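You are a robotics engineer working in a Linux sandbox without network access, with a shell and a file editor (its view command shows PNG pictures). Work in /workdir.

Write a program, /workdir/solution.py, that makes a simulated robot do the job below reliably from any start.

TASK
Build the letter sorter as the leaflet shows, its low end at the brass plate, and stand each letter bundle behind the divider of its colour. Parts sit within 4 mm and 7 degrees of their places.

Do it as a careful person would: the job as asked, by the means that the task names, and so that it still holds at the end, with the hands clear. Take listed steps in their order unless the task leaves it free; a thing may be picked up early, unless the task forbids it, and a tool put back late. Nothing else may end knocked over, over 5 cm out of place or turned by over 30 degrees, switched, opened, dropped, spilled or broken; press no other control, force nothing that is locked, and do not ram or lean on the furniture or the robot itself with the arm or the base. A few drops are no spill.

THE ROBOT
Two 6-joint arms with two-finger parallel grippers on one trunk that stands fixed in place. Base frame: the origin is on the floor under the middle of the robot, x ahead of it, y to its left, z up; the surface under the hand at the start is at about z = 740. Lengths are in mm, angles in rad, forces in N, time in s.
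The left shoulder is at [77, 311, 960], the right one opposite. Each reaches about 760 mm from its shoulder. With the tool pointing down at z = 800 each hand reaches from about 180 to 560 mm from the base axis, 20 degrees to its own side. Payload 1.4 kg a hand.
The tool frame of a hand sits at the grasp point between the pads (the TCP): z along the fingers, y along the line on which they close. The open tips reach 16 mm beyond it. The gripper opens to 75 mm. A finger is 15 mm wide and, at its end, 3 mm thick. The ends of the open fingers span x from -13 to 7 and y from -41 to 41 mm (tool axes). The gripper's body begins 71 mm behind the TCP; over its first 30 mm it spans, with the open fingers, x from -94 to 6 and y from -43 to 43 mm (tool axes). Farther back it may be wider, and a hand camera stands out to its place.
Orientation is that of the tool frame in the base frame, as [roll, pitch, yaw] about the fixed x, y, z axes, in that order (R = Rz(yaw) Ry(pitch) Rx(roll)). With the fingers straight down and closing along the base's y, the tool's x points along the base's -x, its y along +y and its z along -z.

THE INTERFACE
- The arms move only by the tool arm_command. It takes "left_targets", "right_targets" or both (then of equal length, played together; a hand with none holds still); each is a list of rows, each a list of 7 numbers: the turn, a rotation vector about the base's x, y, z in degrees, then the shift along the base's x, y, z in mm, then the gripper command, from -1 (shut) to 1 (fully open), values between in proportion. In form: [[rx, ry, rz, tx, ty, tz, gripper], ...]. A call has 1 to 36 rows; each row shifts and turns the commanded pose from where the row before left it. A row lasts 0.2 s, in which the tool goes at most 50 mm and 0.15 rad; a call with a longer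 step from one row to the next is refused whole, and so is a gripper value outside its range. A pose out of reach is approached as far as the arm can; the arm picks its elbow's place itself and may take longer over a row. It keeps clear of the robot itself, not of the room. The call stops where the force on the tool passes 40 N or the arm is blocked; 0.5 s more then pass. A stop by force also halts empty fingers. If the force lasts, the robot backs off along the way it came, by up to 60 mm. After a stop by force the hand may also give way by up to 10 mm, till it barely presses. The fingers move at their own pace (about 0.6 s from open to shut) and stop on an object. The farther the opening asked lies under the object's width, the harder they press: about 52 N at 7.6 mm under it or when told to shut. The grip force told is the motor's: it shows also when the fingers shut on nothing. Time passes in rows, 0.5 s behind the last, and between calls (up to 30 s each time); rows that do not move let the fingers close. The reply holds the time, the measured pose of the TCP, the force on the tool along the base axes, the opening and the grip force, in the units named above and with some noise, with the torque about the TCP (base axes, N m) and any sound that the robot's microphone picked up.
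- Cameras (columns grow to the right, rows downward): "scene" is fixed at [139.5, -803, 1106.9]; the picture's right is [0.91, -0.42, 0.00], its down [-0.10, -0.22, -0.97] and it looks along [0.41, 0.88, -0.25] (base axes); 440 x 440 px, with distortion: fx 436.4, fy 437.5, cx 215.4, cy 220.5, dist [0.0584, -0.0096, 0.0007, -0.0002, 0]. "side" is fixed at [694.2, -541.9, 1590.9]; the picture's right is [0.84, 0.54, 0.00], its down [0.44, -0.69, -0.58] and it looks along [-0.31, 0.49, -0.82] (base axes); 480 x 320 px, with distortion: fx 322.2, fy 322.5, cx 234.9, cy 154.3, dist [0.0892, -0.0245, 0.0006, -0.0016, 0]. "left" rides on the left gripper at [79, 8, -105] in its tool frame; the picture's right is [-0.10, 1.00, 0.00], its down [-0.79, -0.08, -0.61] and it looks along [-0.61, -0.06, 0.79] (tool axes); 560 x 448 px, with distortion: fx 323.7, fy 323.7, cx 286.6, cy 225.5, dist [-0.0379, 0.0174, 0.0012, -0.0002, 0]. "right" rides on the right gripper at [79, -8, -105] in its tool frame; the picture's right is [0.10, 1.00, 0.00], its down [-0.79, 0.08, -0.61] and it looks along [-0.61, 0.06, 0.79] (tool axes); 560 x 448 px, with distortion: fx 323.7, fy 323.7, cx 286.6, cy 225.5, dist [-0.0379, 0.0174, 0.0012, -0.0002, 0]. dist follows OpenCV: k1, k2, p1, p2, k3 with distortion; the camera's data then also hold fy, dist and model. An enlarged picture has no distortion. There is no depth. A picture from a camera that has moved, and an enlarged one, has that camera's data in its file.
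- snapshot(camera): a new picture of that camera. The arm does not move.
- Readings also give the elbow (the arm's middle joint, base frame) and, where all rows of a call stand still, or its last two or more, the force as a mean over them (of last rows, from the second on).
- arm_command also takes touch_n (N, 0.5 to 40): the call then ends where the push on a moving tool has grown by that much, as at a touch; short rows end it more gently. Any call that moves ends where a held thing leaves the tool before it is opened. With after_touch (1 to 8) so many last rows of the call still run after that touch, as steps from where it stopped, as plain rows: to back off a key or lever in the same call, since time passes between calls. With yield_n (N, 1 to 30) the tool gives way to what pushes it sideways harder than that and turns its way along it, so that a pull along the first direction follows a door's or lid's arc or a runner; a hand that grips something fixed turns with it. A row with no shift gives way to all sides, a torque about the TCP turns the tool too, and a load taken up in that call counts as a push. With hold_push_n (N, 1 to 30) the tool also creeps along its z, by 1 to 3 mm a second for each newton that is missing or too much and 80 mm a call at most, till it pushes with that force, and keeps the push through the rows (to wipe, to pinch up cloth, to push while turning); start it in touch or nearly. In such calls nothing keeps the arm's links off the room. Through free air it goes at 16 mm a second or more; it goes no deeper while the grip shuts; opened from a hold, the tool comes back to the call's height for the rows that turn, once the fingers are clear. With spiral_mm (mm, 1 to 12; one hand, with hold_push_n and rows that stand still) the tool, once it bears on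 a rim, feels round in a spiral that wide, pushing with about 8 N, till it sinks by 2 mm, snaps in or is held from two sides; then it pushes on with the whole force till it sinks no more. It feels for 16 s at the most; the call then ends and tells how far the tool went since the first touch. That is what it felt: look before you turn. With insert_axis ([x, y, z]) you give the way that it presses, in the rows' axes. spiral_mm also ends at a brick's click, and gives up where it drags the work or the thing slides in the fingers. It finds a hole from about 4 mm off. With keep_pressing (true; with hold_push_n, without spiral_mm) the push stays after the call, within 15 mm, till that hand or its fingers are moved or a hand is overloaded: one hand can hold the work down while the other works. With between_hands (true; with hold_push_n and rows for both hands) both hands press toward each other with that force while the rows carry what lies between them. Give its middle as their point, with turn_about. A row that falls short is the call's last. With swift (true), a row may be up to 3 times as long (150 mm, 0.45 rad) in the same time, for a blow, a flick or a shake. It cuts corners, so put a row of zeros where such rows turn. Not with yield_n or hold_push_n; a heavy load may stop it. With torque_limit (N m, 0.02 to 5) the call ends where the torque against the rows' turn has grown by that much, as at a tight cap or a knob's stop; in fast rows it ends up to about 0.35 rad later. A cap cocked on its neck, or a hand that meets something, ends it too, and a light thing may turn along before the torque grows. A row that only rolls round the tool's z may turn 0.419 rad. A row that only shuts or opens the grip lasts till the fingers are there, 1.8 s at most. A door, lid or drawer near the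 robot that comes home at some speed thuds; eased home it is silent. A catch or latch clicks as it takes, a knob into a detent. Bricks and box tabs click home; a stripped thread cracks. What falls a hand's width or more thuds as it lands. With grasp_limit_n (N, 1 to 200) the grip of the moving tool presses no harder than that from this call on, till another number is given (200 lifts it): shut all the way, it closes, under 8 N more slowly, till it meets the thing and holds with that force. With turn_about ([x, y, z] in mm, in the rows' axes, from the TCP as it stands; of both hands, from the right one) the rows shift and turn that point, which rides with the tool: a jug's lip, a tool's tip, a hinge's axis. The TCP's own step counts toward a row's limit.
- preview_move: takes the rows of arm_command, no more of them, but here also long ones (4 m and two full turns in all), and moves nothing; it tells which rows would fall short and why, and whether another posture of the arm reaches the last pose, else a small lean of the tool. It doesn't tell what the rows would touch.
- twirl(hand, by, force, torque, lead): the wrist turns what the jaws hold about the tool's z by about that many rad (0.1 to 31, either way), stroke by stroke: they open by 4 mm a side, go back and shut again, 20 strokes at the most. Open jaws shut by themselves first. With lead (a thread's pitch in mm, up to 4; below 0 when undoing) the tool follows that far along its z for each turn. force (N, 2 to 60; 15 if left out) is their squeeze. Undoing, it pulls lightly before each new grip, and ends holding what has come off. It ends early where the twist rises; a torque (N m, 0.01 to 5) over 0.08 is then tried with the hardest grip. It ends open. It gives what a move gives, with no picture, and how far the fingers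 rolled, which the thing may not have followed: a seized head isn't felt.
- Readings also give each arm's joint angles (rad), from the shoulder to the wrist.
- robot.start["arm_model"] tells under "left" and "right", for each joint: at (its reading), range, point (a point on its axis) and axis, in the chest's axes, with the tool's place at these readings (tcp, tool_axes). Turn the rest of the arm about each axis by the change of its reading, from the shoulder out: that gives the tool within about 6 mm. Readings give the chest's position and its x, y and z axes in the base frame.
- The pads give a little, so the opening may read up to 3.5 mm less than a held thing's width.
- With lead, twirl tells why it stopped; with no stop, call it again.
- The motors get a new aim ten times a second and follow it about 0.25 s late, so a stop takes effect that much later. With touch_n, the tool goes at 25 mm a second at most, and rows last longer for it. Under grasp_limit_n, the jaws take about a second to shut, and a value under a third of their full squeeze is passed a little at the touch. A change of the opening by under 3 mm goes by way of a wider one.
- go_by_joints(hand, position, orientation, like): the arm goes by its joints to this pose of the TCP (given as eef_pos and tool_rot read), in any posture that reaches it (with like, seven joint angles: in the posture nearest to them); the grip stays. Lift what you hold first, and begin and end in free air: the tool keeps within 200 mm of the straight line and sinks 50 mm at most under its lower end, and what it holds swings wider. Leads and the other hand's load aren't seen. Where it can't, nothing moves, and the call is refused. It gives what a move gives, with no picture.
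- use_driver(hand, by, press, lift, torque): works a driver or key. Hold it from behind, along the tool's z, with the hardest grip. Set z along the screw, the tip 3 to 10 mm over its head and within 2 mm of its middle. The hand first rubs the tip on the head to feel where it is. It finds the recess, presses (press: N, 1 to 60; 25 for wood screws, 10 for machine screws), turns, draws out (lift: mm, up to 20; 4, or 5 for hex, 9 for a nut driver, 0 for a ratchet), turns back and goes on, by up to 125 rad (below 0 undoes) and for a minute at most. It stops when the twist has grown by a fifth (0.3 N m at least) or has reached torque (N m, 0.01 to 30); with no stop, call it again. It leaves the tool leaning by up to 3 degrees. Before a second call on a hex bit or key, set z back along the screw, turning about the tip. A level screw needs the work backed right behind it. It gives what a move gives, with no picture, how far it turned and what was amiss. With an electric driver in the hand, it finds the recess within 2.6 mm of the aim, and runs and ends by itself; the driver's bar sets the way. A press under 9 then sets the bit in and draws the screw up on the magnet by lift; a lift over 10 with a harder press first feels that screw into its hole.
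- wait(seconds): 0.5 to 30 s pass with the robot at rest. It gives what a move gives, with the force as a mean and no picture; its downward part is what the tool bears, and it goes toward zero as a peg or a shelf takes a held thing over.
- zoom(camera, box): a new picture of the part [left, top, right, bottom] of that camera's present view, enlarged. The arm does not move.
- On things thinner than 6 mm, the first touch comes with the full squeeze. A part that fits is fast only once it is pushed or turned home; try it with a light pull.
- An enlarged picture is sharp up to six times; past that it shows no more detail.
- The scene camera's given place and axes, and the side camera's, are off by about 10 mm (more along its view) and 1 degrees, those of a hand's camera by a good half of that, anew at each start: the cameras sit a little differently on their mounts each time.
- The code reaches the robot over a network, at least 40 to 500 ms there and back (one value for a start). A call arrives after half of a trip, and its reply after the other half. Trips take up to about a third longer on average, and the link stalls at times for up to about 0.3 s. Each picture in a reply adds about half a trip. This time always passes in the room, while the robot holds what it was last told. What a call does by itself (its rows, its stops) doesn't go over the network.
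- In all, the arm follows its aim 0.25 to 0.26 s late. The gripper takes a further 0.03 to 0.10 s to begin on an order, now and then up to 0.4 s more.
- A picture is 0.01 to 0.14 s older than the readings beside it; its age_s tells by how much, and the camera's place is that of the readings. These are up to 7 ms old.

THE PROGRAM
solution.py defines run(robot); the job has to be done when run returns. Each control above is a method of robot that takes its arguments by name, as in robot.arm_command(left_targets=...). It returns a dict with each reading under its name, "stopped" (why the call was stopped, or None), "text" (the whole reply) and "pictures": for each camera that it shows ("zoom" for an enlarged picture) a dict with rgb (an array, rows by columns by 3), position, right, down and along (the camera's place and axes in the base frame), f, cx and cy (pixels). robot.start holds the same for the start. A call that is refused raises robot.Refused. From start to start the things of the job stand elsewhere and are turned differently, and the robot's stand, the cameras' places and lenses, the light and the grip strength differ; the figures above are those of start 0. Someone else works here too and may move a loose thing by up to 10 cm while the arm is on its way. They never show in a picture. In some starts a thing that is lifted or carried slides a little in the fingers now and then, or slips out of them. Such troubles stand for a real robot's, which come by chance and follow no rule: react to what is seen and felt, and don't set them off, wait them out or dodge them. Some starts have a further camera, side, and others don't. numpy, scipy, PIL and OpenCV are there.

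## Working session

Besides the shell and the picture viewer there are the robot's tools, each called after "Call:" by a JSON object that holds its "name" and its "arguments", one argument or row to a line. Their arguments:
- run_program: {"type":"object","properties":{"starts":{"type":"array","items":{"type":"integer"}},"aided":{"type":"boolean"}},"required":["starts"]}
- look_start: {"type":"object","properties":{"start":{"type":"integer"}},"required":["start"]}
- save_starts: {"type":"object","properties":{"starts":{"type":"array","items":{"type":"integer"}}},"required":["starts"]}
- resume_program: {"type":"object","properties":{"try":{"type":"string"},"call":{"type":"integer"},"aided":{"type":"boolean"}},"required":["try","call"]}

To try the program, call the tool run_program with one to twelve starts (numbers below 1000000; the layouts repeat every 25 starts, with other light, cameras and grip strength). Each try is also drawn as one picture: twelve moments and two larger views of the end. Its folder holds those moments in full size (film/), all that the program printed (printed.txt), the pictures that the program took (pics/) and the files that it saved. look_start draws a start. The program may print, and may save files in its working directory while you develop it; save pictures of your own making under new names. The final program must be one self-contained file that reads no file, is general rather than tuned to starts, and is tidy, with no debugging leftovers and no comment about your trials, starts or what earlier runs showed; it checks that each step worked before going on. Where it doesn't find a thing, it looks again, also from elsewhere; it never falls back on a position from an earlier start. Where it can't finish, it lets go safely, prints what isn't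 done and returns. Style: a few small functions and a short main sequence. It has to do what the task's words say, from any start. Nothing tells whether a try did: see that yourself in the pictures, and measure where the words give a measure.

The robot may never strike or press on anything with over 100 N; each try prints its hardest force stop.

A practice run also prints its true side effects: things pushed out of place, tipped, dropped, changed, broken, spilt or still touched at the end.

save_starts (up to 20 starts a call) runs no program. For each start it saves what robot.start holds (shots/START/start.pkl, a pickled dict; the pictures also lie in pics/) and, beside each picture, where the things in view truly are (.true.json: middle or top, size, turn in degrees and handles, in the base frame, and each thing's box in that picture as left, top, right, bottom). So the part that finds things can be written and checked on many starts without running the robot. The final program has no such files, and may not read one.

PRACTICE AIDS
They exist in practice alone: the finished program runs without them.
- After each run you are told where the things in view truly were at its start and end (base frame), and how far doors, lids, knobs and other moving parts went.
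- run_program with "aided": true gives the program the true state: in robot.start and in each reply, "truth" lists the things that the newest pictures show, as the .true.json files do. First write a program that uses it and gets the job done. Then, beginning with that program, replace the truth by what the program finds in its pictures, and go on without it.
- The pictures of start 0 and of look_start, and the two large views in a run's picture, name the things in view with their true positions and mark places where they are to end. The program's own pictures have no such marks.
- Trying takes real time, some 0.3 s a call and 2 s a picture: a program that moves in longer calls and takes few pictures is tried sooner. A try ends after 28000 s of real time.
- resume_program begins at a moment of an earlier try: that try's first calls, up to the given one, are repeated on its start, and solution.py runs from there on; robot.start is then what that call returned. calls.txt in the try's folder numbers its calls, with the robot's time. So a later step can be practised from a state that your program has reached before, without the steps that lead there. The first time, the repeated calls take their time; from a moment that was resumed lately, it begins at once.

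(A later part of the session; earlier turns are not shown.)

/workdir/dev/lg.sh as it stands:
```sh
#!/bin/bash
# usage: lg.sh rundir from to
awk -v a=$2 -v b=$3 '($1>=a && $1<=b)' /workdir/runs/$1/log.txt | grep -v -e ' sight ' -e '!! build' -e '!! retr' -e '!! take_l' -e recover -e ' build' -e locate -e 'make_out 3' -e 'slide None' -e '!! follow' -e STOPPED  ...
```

Call:
{"name": "run_program", "arguments": {
  "starts": [4,10,12,13,14,15,16,17,18,19,20,21],
  "aided": true
}}

```text
start 4: the program ran to its end; ended at 716 s after 442 calls; force stops 0; side effects: none; picture: runs/050_start4/film.png
truly, at the start (base frame, mm): sorter plinth middle [503.0, -69.0, 752.0], turned -85.0 degrees; stepped rail middle [549.0, 176.0, 797.0], turned -99.0 degrees; stepped rail middle [586.0, 170.0, 797.0], turned -99.0 degrees; green divider middle [476.0, 188.0, 794.0], turned -99.0 degrees; yellow divider middle [366.0, 205.0, 794.0], turned -99.0 degrees; red divider middle [513.0, 182.0, 794.0], turned -99.0 degrees; blue divider middle [403.0, 199.0, 794.0], turned -99.0 degrees; black divider middle [439.0, 193.0, 794.0], turned -99.0 degrees; green letter bundle middle [523.0, -321.0, 793.0], turned -88.0 degrees; yellow letter bundle middle [407.0, -325.0, 793.0], turned -88.0 degrees; red letter bundle middle [581.0, -318.0, 793.0], turned -88.0 degrees; blue letter bundle middle [465.0, -323.0, 793.0], turned -88.0 degrees; letter holder middle [494.0, -322.0, 753.0], turned -88.0 degrees; board holder middle [476.0, 188.0, 751.0], turned -99.0 degrees
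truly, at the end (base frame, mm): sorter plinth middle [395.0, -29.0, 752.0], turned -95.0 degrees; stepped rail middle [391.0, -79.0, 799.0], turned -5.0 degrees; stepped rail middle [400.0, 21.0, 799.0], turned -5.0 degrees; green divider middle [315.0, -23.0, 812.0], turned -95.0 degrees; yellow divider middle [355.0, -26.0, 826.0], turned -95.0 degrees; red divider middle [395.0, -29.0, 840.0], turned -95.0 degrees; blue divider middle [435.0, -32.0, 854.0], turned -95.0 degrees; black divider middle [477.0, -37.0, 868.0], turned -95.0 degrees; green letter bundle middle [335.0, -24.0, 851.0], turned -95.0 degrees; yellow letter bundle middle [374.0, -28.0, 865.0], turned -95.0 degrees; red letter bundle middle [415.0, -32.0, 879.0], turned 85.0 degrees; blue letter bundle middle [456.0, -35.0, 893.0], turned -95.0 degrees; letter holder middle [495.0, -319.0, 753.0], turned -88.0 degrees; board holder middle [477.0, 187.0, 751.0], turned -99.0 degrees
Trouble: the first rail has not gone in.
The sorter is built and filled.
calls 442 t 716.2 cpu 100

start 10: the program ran to its end; ended at 562 s after 347 calls; force stops 0; side effects: none; picture: runs/050_start10/film.png
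truly, at the start (base frame, mm): sorter plinth middle [451.0, 5.0, 752.0], turned -113.0 degrees; stepped rail middle [488.0, 265.0, 797.0], turned -106.0 degrees; stepped rail middle [524.0, 254.0, 797.0], turned -106.0 degrees; green divider middle [417.0, 285.0, 794.0], turned -106.0 degrees; yellow divider middle [311.0, 316.0, 794.0], turned -106.0 degrees; red divider middle [453.0, 275.0, 794.0], turned -106.0 degrees; blue divider middle [346.0, 305.0, 794.0], turned -106.0 degrees; black divider middle [382.0, 295.0, 794.0], turned -106.0 degrees; green letter bundle middle [467.0, -289.0, 793.0], turned -111.0 degrees; yellow letter bundle middle [359.0, -248.0, 793.0], turned -111.0 degrees; red letter bundle middle [522.0, -309.0, 793.0], turned -111.0 degrees; blue letter bundle middle [413.0, -268.0, 793.0], turned -111.0 degrees; board holder middle [417.0, 285.0, 751.0], turned -106.0 degrees; letter holder middle [440.0, -279.0, 753.0], turned -111.0 degrees
truly, at the end (base frame, mm): sorter plinth middle [357.0, -12.0, 752.0], turned -102.0 degrees; stepped rail middle [347.0, -61.0, 799.0], turned -12.0 degrees; stepped rail middle [368.0, 37.0, 799.0], turned -12.0 degrees; green divider middle [278.0, 4.0, 812.0], turned -102.0 degrees; yellow divider middle [318.0, -3.0, 826.0], turned -102.0 degrees; red divider middle [357.0, -12.0, 840.0], turned -102.0 degrees; blue divider middle [396.0, -20.0, 854.0], turned -102.0 degrees; black divider middle [437.0, -29.0, 868.0], turned -102.0 degrees; green letter bundle middle [298.0, 1.0, 851.0], turned -102.0 degrees; yellow letter bundle middle [336.0, -7.0, 865.0], turned -102.0 degrees; red letter bundle middle [378.0, -17.0, 879.0], turned -102.0 degrees; blue letter bundle middle [415.0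, -25.0, 893.0], turned -102.0 degrees; board holder middle [417.0, 285.0, 751.0], turned -106.0 degrees; letter holder middle [440.0, -279.0, 753.0], turned -111.0 degrees
The sorter is built and filled.
calls 347 t 561.8 cpu 75

start 12: the program ran to its end; ended at 841 s after 509 calls; force stops 0; side effects: none; picture: runs/050_start12/film.png
truly, at the start (base frame, mm): sorter plinth middle [494.0, -69.0, 752.0], turned 179.0 degrees; stepped rail middle [652.0, 210.0, 797.0], turned -97.0 degrees; stepped rail middle [689.0, 205.0, 797.0], turned -97.0 degrees; green divider middle [579.0, 219.0, 794.0], turned -97.0 degrees; yellow divider middle [469.0, 232.0, 794.0], turned -97.0 degrees; red divider middle [616.0, 214.0, 794.0], turned -97.0 degrees; blue divider middle [505.0, 228.0, 794.0], turned -97.0 degrees; black divider middle [542.0, 223.0, 794.0], turned -97.0 degrees; green letter bundle middle [579.0, -292.0, 793.0], turned -75.0 degrees; yellow letter bundle middle [467.0, -321.0, 793.0], turned -75.0 degrees; red letter bundle middle [635.0, -277.0, 793.0], turned -75.0 degrees; blue letter bundle middle [523.0, -307.0, 793.0], turned -75.0 degrees; letter holder middle [551.0, -299.0, 753.0], turned -75.0 degrees; board holder middle [579.0, 219.0, 751.0], turned -97.0 degrees
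truly, at the end (base frame, mm): sorter plinth middle [435.0, -70.0, 752.0], turned 180.0 degrees; stepped rail middle [385.0, -70.0, 799.0], turned -90.0 degrees; stepped rail middle [485.0, -70.0, 799.0], turned -90.0 degrees; green divider middle [435.0, 10.0, 812.0], turned 180.0 degrees; yellow divider middle [435.0, -30.0, 826.0], turned 180.0 degrees; red divider middle [435.0, -70.0, 840.0], turned 180.0 degrees; blue divider middle [434.0, -110.0, 854.0], turned 0.0 degrees; black divider middle [434.0, -152.0, 868.0], turned 180.0 degrees; green letter bundle middle [435.0, -10.0, 851.0], turned 180.0 degrees; yellow letter bundle middle [435.0, -49.0, 865.0], turned 180.0 degrees; red letter bundle middle [433.0, -90.0, 879.0], turned 180.0 degrees; blue letter bundle middle [435.0, -130.0, 893.0], turned 180.0 degrees; letter holder middle [540.0, -299.0, 753.0], turned -74.0 degrees; board holder middle [582.0, 219.0, 751.0], turned -97.0 degrees
Trouble: the first rail has not gone in.
The sorter is built and filled.
calls 509 t 840.6 cpu 118

start 13: the program ran to its end; ended at 816 s after 447 calls; force stops 0; side effects: none; picture: runs/050_start13/film.png
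truly, at the start (base frame, mm): sorter plinth middle [486.0, -22.0, 752.0], turned 82.0 degrees; stepped rail middle [558.0, 234.0, 797.0], turned -93.0 degrees; stepped rail middle [595.0, 232.0, 797.0], turned -93.0 degrees; green divider middle [484.0, 237.0, 794.0], turned -93.0 degrees; yellow divider middle [373.0, 242.0, 794.0], turned -93.0 degrees; red divider middle [521.0, 235.0, 794.0], turned -93.0 degrees; blue divider middle [410.0, 241.0, 794.0], turned -93.0 degrees; black divider middle [447.0, 239.0, 794.0], turned -93.0 degrees; green letter bundle middle [566.0, -278.0, 793.0], turned -101.0 degrees; yellow letter bundle middle [452.0, -255.0, 793.0], turned -101.0 degrees; red letter bundle middle [622.0, -289.0, 793.0], turned -101.0 degrees; blue letter bundle middle [509.0, -267.0, 793.0], turned -101.0 degrees; letter holder middle [537.0, -272.0, 753.0], turned -101.0 degrees; board holder middle [484.0, 237.0, 751.0], turned -93.0 degrees
truly, at the end (base frame, mm): sorter plinth middle [401.0, -27.0, 752.0], turned 81.0 degrees; stepped rail middle [408.0, 23.0, 799.0], turned 171.0 degrees; stepped rail middle [393.0, -76.0, 799.0], turned 171.0 degrees; green divider middle [479.0, -39.0, 812.0], turned 81.0 degrees; yellow divider middle [440.0, -33.0, 826.0], turned 81.0 degrees; red divider middle [400.0, -27.0, 840.0], turned 81.0 degrees; blue divider middle [361.0, -21.0, 854.0], turned 81.0 degrees; black divider middle [322.0, -14.0, 868.0], turned 81.0 degrees; green letter bundle middle [460.0, -36.0, 851.0], turned 81.0 degrees; yellow letter bundle middle [421.0, -29.0, 865.0], turned 81.0 degrees; red letter bundle middle [380.0, -24.0, 879.0], turned 81.0 degrees; blue letter bundle middle [340.0, -17.0, 893.0],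 turned 81.0 degrees; letter holder middle [534.0, -272.0, 753.0], turned -101.0 degrees; board holder middle [495.0, 234.0, 751.0], turned -94.0 degrees
The sorter is built and filled.
calls 447 t 816.0 cpu 103

start 14: the program ran to its end; ended at 718 s after 430 calls; force stops 1, the hardest at 41 N; side effects: none; picture: runs/050_start14/film.png
truly, at the start (base frame, mm): sorter plinth middle [472.0, 1.0, 752.0], turned -98.0 degrees; stepped rail middle [584.0, 239.0, 797.0], turned -105.0 degrees; stepped rail middle [620.0, 230.0, 797.0], turned -105.0 degrees; green divider middle [512.0, 258.0, 794.0], turned -105.0 degrees; yellow divider middle [405.0, 287.0, 794.0], turned -105.0 degrees; red divider middle [548.0, 249.0, 794.0], turned -105.0 degrees; blue divider middle [441.0, 277.0, 794.0], turned -105.0 degrees; black divider middle [477.0, 268.0, 794.0], turned -105.0 degrees; green letter bundle middle [503.0, -246.0, 793.0], turned -79.0 degrees; yellow letter bundle middle [389.0, -268.0, 793.0], turned -79.0 degrees; red letter bundle middle [559.0, -234.0, 793.0], turned -79.0 degrees; blue letter bundle middle [446.0, -257.0, 793.0], turned -79.0 degrees; board holder middle [512.0, 258.0, 751.0], turned -105.0 degrees; letter holder middle [474.0, -251.0, 753.0], turned -79.0 degrees
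truly, at the end (base frame, mm): sorter plinth middle [412.0, -2.0, 752.0], turned -97.0 degrees; stepped rail middle [407.0, -52.0, 799.0], turned -7.0 degrees; stepped rail middle [419.0, 48.0, 799.0], turned -7.0 degrees; green divider middle [333.0, 7.0, 812.0], turned -97.0 degrees; yellow divider middle [373.0, 3.0, 826.0], turned -97.0 degrees; red divider middle [413.0, -2.0, 840.0], turned -97.0 degrees; blue divider middle [452.0, -7.0, 854.0], turned -97.0 degrees; black divider middle [492.0, -12.0, 868.0], turned -97.0 degrees; green letter bundle middle [354.0, 4.0, 851.0], turned -97.0 degrees; yellow letter bundle middle [391.0, 0.0, 865.0], turned -96.0 degrees; red letter bundle middle [433.0, -5.0, 879.0], turned 84.0 degrees; blue letter bundle middle [473.0, -10.0, 893.0], turned -97.0 degrees; letter holder middle [474.0, -251.0, 753.0], turned -79.0 degrees; board holder middle [515.0, 261.0, 751.0], turned -106.0 degrees
DROP 355 [('green bundle', array([ 501., -251.,  846.]))] stopped in row 8 (
Trouble: the right hand was stopped in row 8 (right hand): the held thing left the tool.
The sorter is built and filled.
calls 430 t 718.4 cpu 143

start 15: the program ran to its end; ended at 722 s after 415 calls; force stops 0; side effects: none; picture: runs/050_start15/film.png
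truly, at the start (base frame, mm): sorter plinth middle [532.0, -91.0, 752.0], turned -86.0 degrees; stepped rail middle [566.0, 176.0, 797.0], turned -98.0 degrees; stepped rail middle [603.0, 171.0, 797.0], turned -98.0 degrees; green divider middle [493.0, 186.0, 794.0], turned -98.0 degrees; yellow divider middle [383.0, 201.0, 794.0], turned -98.0 degrees; red divider middle [530.0, 181.0, 794.0], turned -98.0 degrees; blue divider middle [420.0, 196.0, 794.0], turned -98.0 degrees; black divider middle [456.0, 191.0, 794.0], turned -98.0 degrees; green letter bundle middle [555.0, -331.0, 793.0], turned -102.0 degrees; yellow letter bundle middle [441.0, -306.0, 793.0], turned -102.0 degrees; red letter bundle middle [611.0, -343.0, 793.0], turned -102.0 degrees; blue letter bundle middle [498.0, -319.0, 793.0], turned -102.0 degrees; letter holder middle [526.0, -325.0, 753.0], turned -102.0 degrees; board holder middle [493.0, 186.0, 751.0], turned -98.0 degrees
truly, at the end (base frame, mm): sorter plinth middle [392.0, -49.0, 752.0], turned -96.0 degrees; stepped rail middle [387.0, -99.0, 799.0], turned -6.0 degrees; stepped rail middle [398.0, 1.0, 799.0], turned -6.0 degrees; green divider middle [313.0, -41.0, 812.0], turned -96.0 degrees; yellow divider middle [352.0, -45.0, 826.0], turned -96.0 degrees; red divider middle [392.0, -49.0, 840.0], turned -96.0 degrees; blue divider middle [432.0, -54.0, 854.0], turned -96.0 degrees; black divider middle [472.0, -58.0, 868.0], turned -96.0 degrees; green letter bundle middle [332.0, -42.0, 851.0], turned -97.0 degrees; yellow letter bundle middle [371.0, -46.0, 865.0], turned -96.0 degrees; red letter bundle middle [413.0, -50.0, 879.0], turned -97.0 degrees; blue letter bundle middle [452.0, -56.0, 893.0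], turned -96.0 degrees; letter holder middle [533.0, -325.0, 753.0], turned -102.0 degrees; board holder middle [493.0, 184.0, 751.0], turned -99.0 degrees
The sorter is built and filled.
calls 415 t 721.9 cpu 85

start 16: the program ran to its end; ended at 615 s after 365 calls; force stops 0; side effects: none; picture: runs/050_start16/film.png
truly, at the start (base frame, mm): sorter plinth middle [500.0, -52.0, 752.0], turned -117.0 degrees; stepped rail middle [597.0, 233.0, 797.0], turned -81.0 degrees; stepped rail middle [634.0, 239.0, 797.0], turned -81.0 degrees; green divider middle [524.0, 221.0, 794.0], turned -81.0 degrees; yellow divider middle [415.0, 203.0, 794.0], turned -81.0 degrees; red divider middle [561.0, 227.0, 794.0], turned -81.0 degrees; blue divider middle [451.0, 209.0, 794.0], turned -81.0 degrees; black divider middle [488.0, 215.0, 794.0], turned -81.0 degrees; green letter bundle middle [471.0, -304.0, 793.0], turned -73.0 degrees; yellow letter bundle middle [361.0, -339.0, 793.0], turned -73.0 degrees; red letter bundle middle [527.0, -287.0, 793.0], turned -73.0 degrees; blue letter bundle middle [416.0, -321.0, 793.0], turned -73.0 degrees; letter holder middle [444.0, -313.0, 753.0], turned -73.0 degrees; board holder middle [524.0, 221.0, 751.0], turned -81.0 degrees
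truly, at the end (base frame, mm): sorter plinth middle [403.0, -27.0, 752.0], turned -98.0 degrees; stepped rail middle [397.0, -77.0, 799.0], turned -8.0 degrees; stepped rail middle [410.0, 23.0, 799.0], turned -8.0 degrees; green divider middle [325.0, -15.0, 812.0], turned -98.0 degrees; yellow divider middle [364.0, -21.0, 826.0], turned -98.0 degrees; red divider middle [403.0, -27.0, 840.0], turned -98.0 degrees; blue divider middle [443.0, -33.0, 854.0], turned -98.0 degrees; black divider middle [485.0, -38.0, 868.0], turned -98.0 degrees; green letter bundle middle [343.0, -18.0, 851.0], turned -98.0 degrees; yellow letter bundle middle [382.0, -25.0, 865.0], turned 82.0 degrees; red letter bundle middle [422.0, -30.0, 879.0], turned -98.0 degrees; blue letter bundle middle [463.0, -37.0, 893.0], turned 82.0 degrees; letter holder middle [444.0, -313.0, 753.0], turned -73.0 degrees; board holder middle [522.0, 217.0, 751.0], turned -82.0 degrees
The sorter is built and filled.
calls 365 t 615.2 cpu 76

start 17: the program ran to its end; ended at 677 s after 415 calls; force stops 0; side effects: none; picture: runs/050_start17/film.png
truly, at the start (base frame, mm): sorter plinth middle [523.0, -67.0, 752.0], turned -86.0 degrees; stepped rail middle [565.0, 181.0, 797.0], turned -88.0 degrees; stepped rail middle [602.0, 182.0, 797.0], turned -88.0 degrees; green divider middle [491.0, 178.0, 794.0], turned -88.0 degrees; yellow divider middle [380.0, 175.0, 794.0], turned -88.0 degrees; red divider middle [528.0, 180.0, 794.0], turned -88.0 degrees; blue divider middle [417.0, 176.0, 794.0], turned -88.0 degrees; black divider middle [454.0, 177.0, 794.0], turned -88.0 degrees; green letter bundle middle [530.0, -282.0, 793.0], turned -82.0 degrees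; yellow letter bundle middle [416.0, -299.0, 793.0], turned -82.0 degrees; red letter bundle middle [588.0, -274.0, 793.0], turned -82.0 degrees; blue letter bundle middle [473.0, -290.0, 793.0], turned -82.0 degrees; letter holder middle [502.0, -286.0, 753.0], turned -82.0 degrees; board holder middle [491.0, 178.0, 751.0], turned -88.0 degrees
truly, at the end (base frame, mm): sorter plinth middle [403.0, -59.0, 752.0], turned -96.0 degrees; stepped rail middle [398.0, -108.0, 799.0], turned -6.0 degrees; stepped rail middle [410.0, -9.0, 799.0], turned -6.0 degrees; green divider middle [324.0, -50.0, 812.0], turned -96.0 degrees; yellow divider middle [364.0, -54.0, 826.0], turned -96.0 degrees; red divider middle [404.0, -58.0, 840.0], turned -96.0 degrees; blue divider middle [444.0, -63.0, 854.0], turned -96.0 degrees; black divider middle [485.0, -68.0, 868.0], turned -96.0 degrees; green letter bundle middle [344.0, -52.0, 851.0], turned -96.0 degrees; yellow letter bundle middle [384.0, -57.0, 865.0], turned -97.0 degrees; red letter bundle middle [424.0, -60.0, 879.0], turned 84.0 degrees; blue letter bundle middle [463.0, -65.0, 893.0], turned -97.0 degrees; letter holder middle [510.0, -288.0, 753.0], turned -83.0 degrees; board holder middle [490.0, 175.0, 751.0], turned -90.0 degrees
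The sorter is built and filled.
calls 415 t 677.2 cpu 94

start 18: the program ran to its end; ended at 627 s after 361 calls; force stops 0; side effects: none; picture: runs/050_start18/film.png
truly, at the start (base frame, mm): sorter plinth middle [462.0, -52.0, 752.0], turned -167.0 degrees; stepped rail middle [501.0, 220.0, 797.0], turned -84.0 degrees; stepped rail middle [538.0, 223.0, 797.0], turned -84.0 degrees; green divider middle [427.0, 213.0, 794.0], turned -84.0 degrees; yellow divider middle [317.0, 202.0, 794.0], turned -84.0 degrees; red divider middle [464.0, 216.0, 794.0], turned -84.0 degrees; blue divider middle [354.0, 205.0, 794.0], turned -84.0 degrees; black divider middle [390.0, 209.0, 794.0], turned -84.0 degrees; green letter bundle middle [453.0, -284.0, 793.0], turned -93.0 degrees; yellow letter bundle middle [338.0, -278.0, 793.0], turned -93.0 degrees; red letter bundle middle [511.0, -287.0, 793.0], turned -93.0 degrees; blue letter bundle middle [396.0, -281.0, 793.0], turned -93.0 degrees; letter holder middle [425.0, -282.0, 753.0], turned -93.0 degrees; board holder middle [427.0, 213.0, 751.0], turned -84.0 degrees; sorter leaflet middle [729.0, -175.0, 873.0], turned -99.0 degrees
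truly, at the end (base frame, mm): sorter plinth middle [354.0, -39.0, 752.0], turned -167.0 degrees; stepped rail middle [305.0, -51.0, 799.0], turned -77.0 degrees; stepped rail middle [402.0, -29.0, 799.0], turned -77.0 degrees; green divider middle [336.0, 38.0, 812.0], turned -167.0 degrees; yellow divider middle [345.0, -1.0, 826.0], turned -167.0 degrees; red divider middle [353.0, -40.0, 840.0], turned -167.0 degrees; blue divider middle [363.0, -79.0, 854.0], turned -167.0 degrees; black divider middle [371.0, -120.0, 868.0], turned -167.0 degrees; green letter bundle middle [341.0, 21.0, 851.0], turned -167.0 degrees; yellow letter bundle middle [350.0, -19.0, 865.0], turned -167.0 degrees; red letter bundle middle [359.0, -59.0, 879.0], turned -168.0 degrees; blue letter bundle middle [367.0, -99.0, 893.0], turned -167.0 degrees; board holder middle [427.0, 213.0, 751.0], turned -84.0 degrees; letter holder middle [425.0, -282.0, 753.0], turned -93.0 degrees
Trouble: the plinth is not where it was.
The sorter is built and filled.
calls 361 t 626.6 cpu 123

start 19: the program ran to its end; ended at 696 s after 411 calls; force stops 0; side effects: none; picture: runs/050_start19/film.png
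truly, at the start (base frame, mm): sorter plinth middle [404.0, -119.0, 752.0], turned -76.0 degrees; stepped rail middle [543.0, 176.0, 797.0], turned -95.0 degrees; stepped rail middle [580.0, 173.0, 797.0], turned -95.0 degrees; green divider middle [469.0, 183.0, 794.0], turned -95.0 degrees; yellow divider middle [358.0, 192.0, 794.0], turned -95.0 degrees; red divider middle [506.0, 179.0, 794.0], turned -95.0 degrees; blue divider middle [395.0, 189.0, 794.0], turned -95.0 degrees; black divider middle [432.0, 186.0, 794.0], turned -95.0 degrees; green letter bundle middle [446.0, -354.0, 793.0], turned -86.0 degrees; yellow letter bundle middle [330.0, -362.0, 793.0], turned -86.0 degrees; red letter bundle middle [504.0, -351.0, 793.0], turned -86.0 degrees; blue letter bundle middle [388.0, -358.0, 793.0], turned -86.0 degrees; letter holder middle [417.0, -356.0, 753.0], turned -86.0 degrees; board holder middle [469.0, 183.0, 751.0], turned -95.0 degrees; sorter leaflet middle [718.0, -198.0, 873.0], turned -87.0 degrees
truly, at the end (base frame, mm): sorter plinth middle [353.0, -75.0, 752.0], turned -97.0 degrees; stepped rail middle [348.0, -124.0, 799.0], turned -7.0 degrees; stepped rail middle [360.0, -25.0, 799.0], turned -7.0 degrees; green divider middle [274.0, -65.0, 812.0], turned -97.0 degrees; yellow divider middle [314.0, -69.0, 826.0], turned -97.0 degrees; red divider middle [354.0, -74.0, 840.0], turned -97.0 degrees; blue divider middle [393.0, -80.0, 854.0], turned -97.0 degrees; black divider middle [435.0, -84.0, 868.0], turned -97.0 degrees; green letter bundle middle [294.0, -68.0, 851.0], turned -97.0 degrees; yellow letter bundle middle [333.0, -72.0, 865.0], turned -97.0 degrees; red letter bundle middle [374.0, -78.0, 879.0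], turned -97.0 degrees; blue letter bundle middle [414.0, -83.0, 893.0], turned 83.0 degrees; letter holder middle [417.0, -356.0, 753.0], turned -86.0 degrees; board holder middle [467.0, 182.0, 751.0], turned -96.0 degrees
The sorter is built and filled.
calls 411 t 695.6 cpu 104

start 20: the program ran to its end; ended at 726 s after 440 calls; force stops 0; side effects: none; picture: runs/050_start20/film.png
truly, at the start (base frame, mm): sorter plinth middle [453.0, 6.0, 752.0], turned -172.0 degrees; stepped rail middle [583.0, 301.0, 797.0], turned -80.0 degrees; stepped rail middle [619.0, 307.0, 797.0], turned -80.0 degrees; green divider middle [510.0, 288.0, 794.0], turned -80.0 degrees; yellow divider middle [400.0, 269.0, 794.0], turned -80.0 degrees; red divider middle [546.0, 294.0, 794.0], turned -80.0 degrees; blue divider middle [437.0, 275.0, 794.0], turned -80.0 degrees; black divider middle [473.0, 282.0, 794.0], turned -80.0 degrees; green letter bundle middle [559.0, -273.0, 793.0], turned -100.0 degrees; yellow letter bundle middle [445.0, -253.0, 793.0], turned -100.0 degrees; red letter bundle middle [616.0, -284.0, 793.0], turned -100.0 degrees; blue letter bundle middle [502.0, -263.0, 793.0], turned -100.0 degrees; letter holder middle [530.0, -268.0, 753.0], turned -100.0 degrees; board holder middle [510.0, 288.0, 751.0], turned -80.0 degrees
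truly, at the end (base frame, mm): sorter plinth middle [386.0, -35.0, 752.0], turned 179.0 degrees; stepped rail middle [336.0, -35.0, 799.0], turned -91.0 degrees; stepped rail middle [436.0, -37.0, 799.0], turned -91.0 degrees; green divider middle [388.0, 44.0, 812.0], turned 179.0 degrees; yellow divider middle [387.0, 5.0, 826.0], turned 179.0 degrees; red divider middle [385.0, -35.0, 840.0], turned 179.0 degrees; blue divider middle [385.0, -75.0, 854.0], turned 179.0 degrees; black divider middle [384.0, -117.0, 868.0], turned -1.0 degrees; green letter bundle middle [387.0, 25.0, 851.0], turned 179.0 degrees; yellow letter bundle middle [387.0, -15.0, 865.0], turned 179.0 degrees; red letter bundle middle [385.0, -56.0, 879.0], turned -1.0 degrees; blue letter bundle middle [385.0, -95.0, 893.0], turned 179.0 degrees; letter holder middle [531.0, -271.0, 753.0], turned -101.0 degrees; board holder middle [515.0, 285.0, 751.0], turned -81.0 degrees
Trouble: the red divider has not stayed in its place.
The sorter is built and filled.
calls 440 t 726.4 cpu 126

start 21: the program ran to its end; ended at 927 s after 459 calls; force stops 0; side effects: none; picture: runs/050_start21/film.png
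truly, at the start (base frame, mm): sorter plinth middle [464.0, -77.0, 752.0], turned 17.0 degrees; stepped rail middle [538.0, 206.0, 797.0], turned -98.0 degrees; stepped rail middle [575.0, 201.0, 797.0], turned -98.0 degrees; green divider middle [465.0, 217.0, 794.0], turned -98.0 degrees; yellow divider middle [355.0, 233.0, 794.0], turned -98.0 degrees; red divider middle [502.0, 212.0, 794.0], turned -98.0 degrees; blue divider middle [392.0, 228.0, 794.0], turned -98.0 degrees; black divider middle [429.0, 222.0, 794.0], turned -98.0 degrees; green letter bundle middle [555.0, -315.0, 793.0], turned -85.0 degrees; yellow letter bundle middle [439.0, -324.0, 793.0], turned -85.0 degrees; red letter bundle middle [613.0, -310.0, 793.0], turned -85.0 degrees; blue letter bundle middle [497.0, -320.0, 793.0], turned -85.0 degrees; board holder middle [465.0, 217.0, 751.0], turned -98.0 degrees; letter holder middle [526.0, -317.0, 753.0], turned -85.0 degrees
truly, at the end (base frame, mm): sorter plinth middle [393.0, -60.0, 752.0], turned 6.0 degrees; stepped rail middle [442.0, -54.0, 799.0], turned 96.0 degrees; stepped rail middle [343.0, -65.0, 799.0], turned 96.0 degrees; green divider middle [401.0, -139.0, 812.0], turned 6.0 degrees; yellow divider middle [397.0, -100.0, 826.0], turned 6.0 degrees; red divider middle [393.0, -60.0, 840.0], turned 6.0 degrees; blue divider middle [389.0, -20.0, 854.0], turned 6.0 degrees; black divider middle [384.0, 20.0, 868.0], turned 6.0 degrees; green letter bundle middle [398.0, -119.0, 851.0], turned 7.0 degrees; yellow letter bundle middle [394.0, -79.0, 865.0], turned 7.0 degrees; red letter bundle middle [390.0, -39.0, 879.0], turned -173.0 degrees; blue letter bundle middle [385.0, -1.0, 893.0], turned 6.0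 degrees; board holder middle [466.0, 216.0, 751.0], turned -99.0 degrees; letter holder middle [533.0, -317.0, 753.0], turned -86.0 degrees
Trouble: the black divider has not gone in.
The sorter is built and filled.
calls 459 t 927.1 cpu 137
```

```bash
cd /workdir; cp -r src dev/src_050; dev/lg.sh 050_start14 352 400 | head -50; grep -n STOPPED runs/050_start14/log.txt | cut -c1-200; echo; awk '/put red divider/{p=1} p{print; n++} n>34{exit}' runs/050_start20/log.txt | grep -v "!! build\|recover\|slide None" | cut -c1-150
```

```text
352  564    grip r 0 -> 21.3
352  564   take width 21.3 off [0.1 -0.1 -0.2 1.9 -0.7 -0.8]
354  566   put green bundle
355  568    !! put the right hand was stopped in row 8 (right hand): the held thing left the tool
355  568   retrieve
363  586     make_out None mid [502.4 -251.3 801.4] y [9.8 1.8 0] z [0.2 -1.3 9.9] true [502.0, -246.0, 802.0] tilt 7
363  586    best_fetch 52 right at [-8 0 76] z [0 0 -10] y [0 -10 -0] slant 0.0 open 40 world at [501.7 -247.4 833.2] z [0 1 -10] y [-10 -2 -0] [11 -3 6 88]
364  598    take_loose
367  605     eye_on r 0.84 moved [-0.1 0 0.1 0 -1 0] mid [501.4 -251.4 801.4] y [9.8 1.8 -0] z [0.2 -1.3 9.9] true [502.0, -246.0, 802.0] tilt 7
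369  609     take right green bundle x -8 lean 0
370  609      eye_on r 0.82 moved [0 0 0.2 -0.1 -0.6 0] mid [500.9 -251.5 801.5] y [9.8 1.8 -0] z [0.2 -1.3 9.9] true [502.0, -246.0, 802.0] tilt 7
372  611      eye_on r 0.67 moved [-0.1 0 0 0 -0.2 0] mid [500.8 -251.5 801.5] y [9.8 1.9 -0] z [0.3 -1.3 9.9] true [502.0, -246.0, 802.0] tilt 7
374  615      grip r 0 -> 21.5
374  615     take width 21.5 off [-0.1 -0.1 -0.1 1.4 -0.3 -1.2]
377  623    eye_on r 0.46 moved [-0.2 0 -0.1 0 -0.7 0] mid [490.3 -253 1018.5] y [9.7 1.8 1.9] z [-1.7 -1.5 9.7] true [491.0, -245.0, 1016.0] tilt 13
377  623    check_hold [0 -0.1 0 1.1 0 -1.9]
379  629   put green bundle
382  633    watch 0.94 0.87 off [13.3 12.8 1.7 5.6 7.5 180.1] hold [0.4 -0.2 -0.1 -2.2 0.6 -0.9] err [0.9 0.1 0.8] yaw -0.7 tilt 18
385  637    watch 0.64 0.82 off [2.5 3.1 -0.9 -1.4 1.6 87.2] hold [0.7 -0.4 -0.1 -2.1 1 -1.1] err [0.6 0 0.1] yaw 0.2 tilt 4
388  641    watch 0.66 0.83 off [1.7 2.2 0 0.1 1.7 82.9] hold [0.7 -0.4 -0.1 -2.1 1 -1.1] err [0.4 0.7 -0.2] yaw -0.0 tilt 3
391  646    watch 0.78 0.83 off [-0.3 -0.1 0.3 -0.5 1.7 13.7] hold [0.4 -0.3 -0.1 -2.1 0.6 -0.9] err [0.4 -0.5 -0.3] yaw -0.7 tilt 0
392  650    follow r 1 -> [355.1 7.9 881.4] lag [-0.1 0.3 0.1 -1.8 -0.4 -1.9] F [1 3 5]
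394  650    watch 0.80 0.83 off [0 0.1 0 0.7 0.7 0] hold [0.4 -0.3 0 -2.2 0.6 -1] err [-0.5 0 0] yaw 0.0 tilt 0
394  650    let_go
395  654     grip r 26.5 -> 26.4
399  666   take right yellow bundle x 44 lean 0
289:239  376    STOPPED stopped in row 6 (left hand): the force on the tool passed its limit at 41 N (the readings are from after the stop); the commanded pose is now the measured one t: 376.4 | left_
433:355  568    STOPPED stopped in row 8 (right hand): the held thing left the tool; the commanded pose is now the measured one t: 568.5 | left_eef_pos: [231.0, 228.0, 1009.8] | left_tool_rot: [-2.992

179  273   put red divider
180  280    follow l 25 -> [357 -22.6 1010.7] lag [0.1 -0.3 -0.3 -0.3 0.2 0.3] F [-1 0 -0]
181  280    sight r plinth 0.81 (9 8 9 7 5) e [-0.6 1.7 -2.9 -2 -0.7 -2.4] err [3.8 2.6] -0.4
182  280    watch 0.89 0.86 off [6.8 12.6 0.7 -5.5 -5.7 160.9] hold [0.1 -0.4 -0.4 -0.5 0.2 -0.6] err [-0.6 -1.1 0.5] yaw 0.4 tilt 14
183  284    follow l 6 -> [369.1 -32.1 921.7] lag [0.2 0.4 0.2 -1.8 0.1 -2.2] F [1 0 -1]
184  284    sight r plinth 0.85 (9 8 9 8 6) e [-0.7 1.8 -2.9 -2 -0.7 -1.3] err [3.6 2.6] -0.4
185  284    watch 0.77 0.79 off [0.8 0.2 -1.3 -2.5 0.2 68.7] hold [0.2 -0.3 -0.5 -0.1 0.3 -1.6] err [-1.4 -1.4 -0.3] yaw -0.3 tilt 0
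186  287    follow l 3 -> [366.8 -30.5 899.2] lag [-0.1 0 0.1 -1.1 -1.2 -0.8] F [1 -2 1]
187  287    sight r plinth 0.88 (9 9 9 8 7) e [-0.7 1.9 -2.9 -2 -0.7 -1.3] err [3.6 2.6] -0.4
188  287    watch 0.79 0.81 off [-0.4 -0.6 0.2 0.3 -2.2 43.5] hold [0.1 -0.4 -0.4 0.1 0.1 -1.4] err [-1.2 -1.9 -0.5] yaw 0.2 tilt 1
189  290    follow l 2 -> [368.2 -31.8 900.1] lag [-0.2 -0.3 0.1 -1.9 -1.3 -0.6] F [2 -2 0]
190  290    sight r plinth 0.88 (9 9 9 8 7) e [-0.7 1.9 -2.9 -2 -0.7 -1.3] err [3.6 2.6] -0.4
191  290    watch 0.77 0.80 off [-0.1 -0.3 0.2 -0.6 -0.7 44.8] hold [0.1 -0.4 -0.4 0.2 0.1 -1.3] err [-0.8 -1.6 -0.2] yaw 0.2 tilt 1
192  294    follow l 3 -> [366.5 -32 854.1] lag [-0.1 -0.1 -0.1 -0.6 -1.2 -2.7] F [-1 2 2]
193  294    sight r plinth 0.92 (9 9 9 9 8) e [-0.8 1.9 -2.9 -2 -0.7 -1.3] err [3.6 2.4] -0.4
194  294    watch 0.69 0.87 off [0.1 0.3 0.1 0.2 -0.3 0.1] hold [0.1 -0.3 -0.4 0.2 0 -1.4] err [-0.5 -1.4 0.1] yaw 0.1 tilt 1
194  294    let_go
195  297     grip l 16.0 -> 16.0
196  299     follow l 4 -> [368.1 -31.7 926.4] lag [0.1 0.1 -0.1 -1.5 -1.5 -2.1] F [-1 1 -0]
197  299   sight r plinth 0.79 (9 8 9 9 7 2) e [-0.8 1.9 -2.9 -2 -0.7 -1.2] err [3.6 2.4] -0.4
197  299  build red divider
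198  307   follow r 14 -> [345 -331.5 1057.8] lag [0.1 -0.2 0 2.2 -2.4 0.4] F [2 0 1]
199  309   follow l 7 -> [366.3 -31 961.5] lag [-0.2 -0.2 0 -1.3 -1 -0.5] F [0 0 -1]
200  313   follow r 13 -> [229.2 -267.1 1033.8] lag [0.1 -0.1 0.3 -1 1.8 -0.4] F [0 0 1]
200  313   take left red divider x 22 lean 0
201  313    sight l plinth 0.82 (9 7 8 7 6 9) e [4.6 -1.1 -2.5 10 13.3 -6.1] err [5.6 4.7] -0.6
202  315    follow l 4 -> [370.8 -29.8 915.4] lag [0.3 0.4 0 0.7 0.1 -1.3] F [-1 0 0]
203  315    sight l plinth 0.81 (9 8 8 7 6 9) e [4.4 -1.1 -2.5 9.9 13.2 -4.9] err [5.1 4.6] -0.3
204  318    follow l 4 -> [369.5 -30.5 854] lag [0.2 0.4 0.4 1.4 0.9 -1.3] F [-1 1 1]
205  320    grip l 0 -> 3.1
205  320   take width 3.1 off [-0.1 0.1 0.4 -0.3 -0.3 0.4]
206  322   follow l 2 -> [369.9 -30.1 878.1] lag [0.1 0.3 0.4 1 0.5 -0.4] F [-1 0 -1]
```

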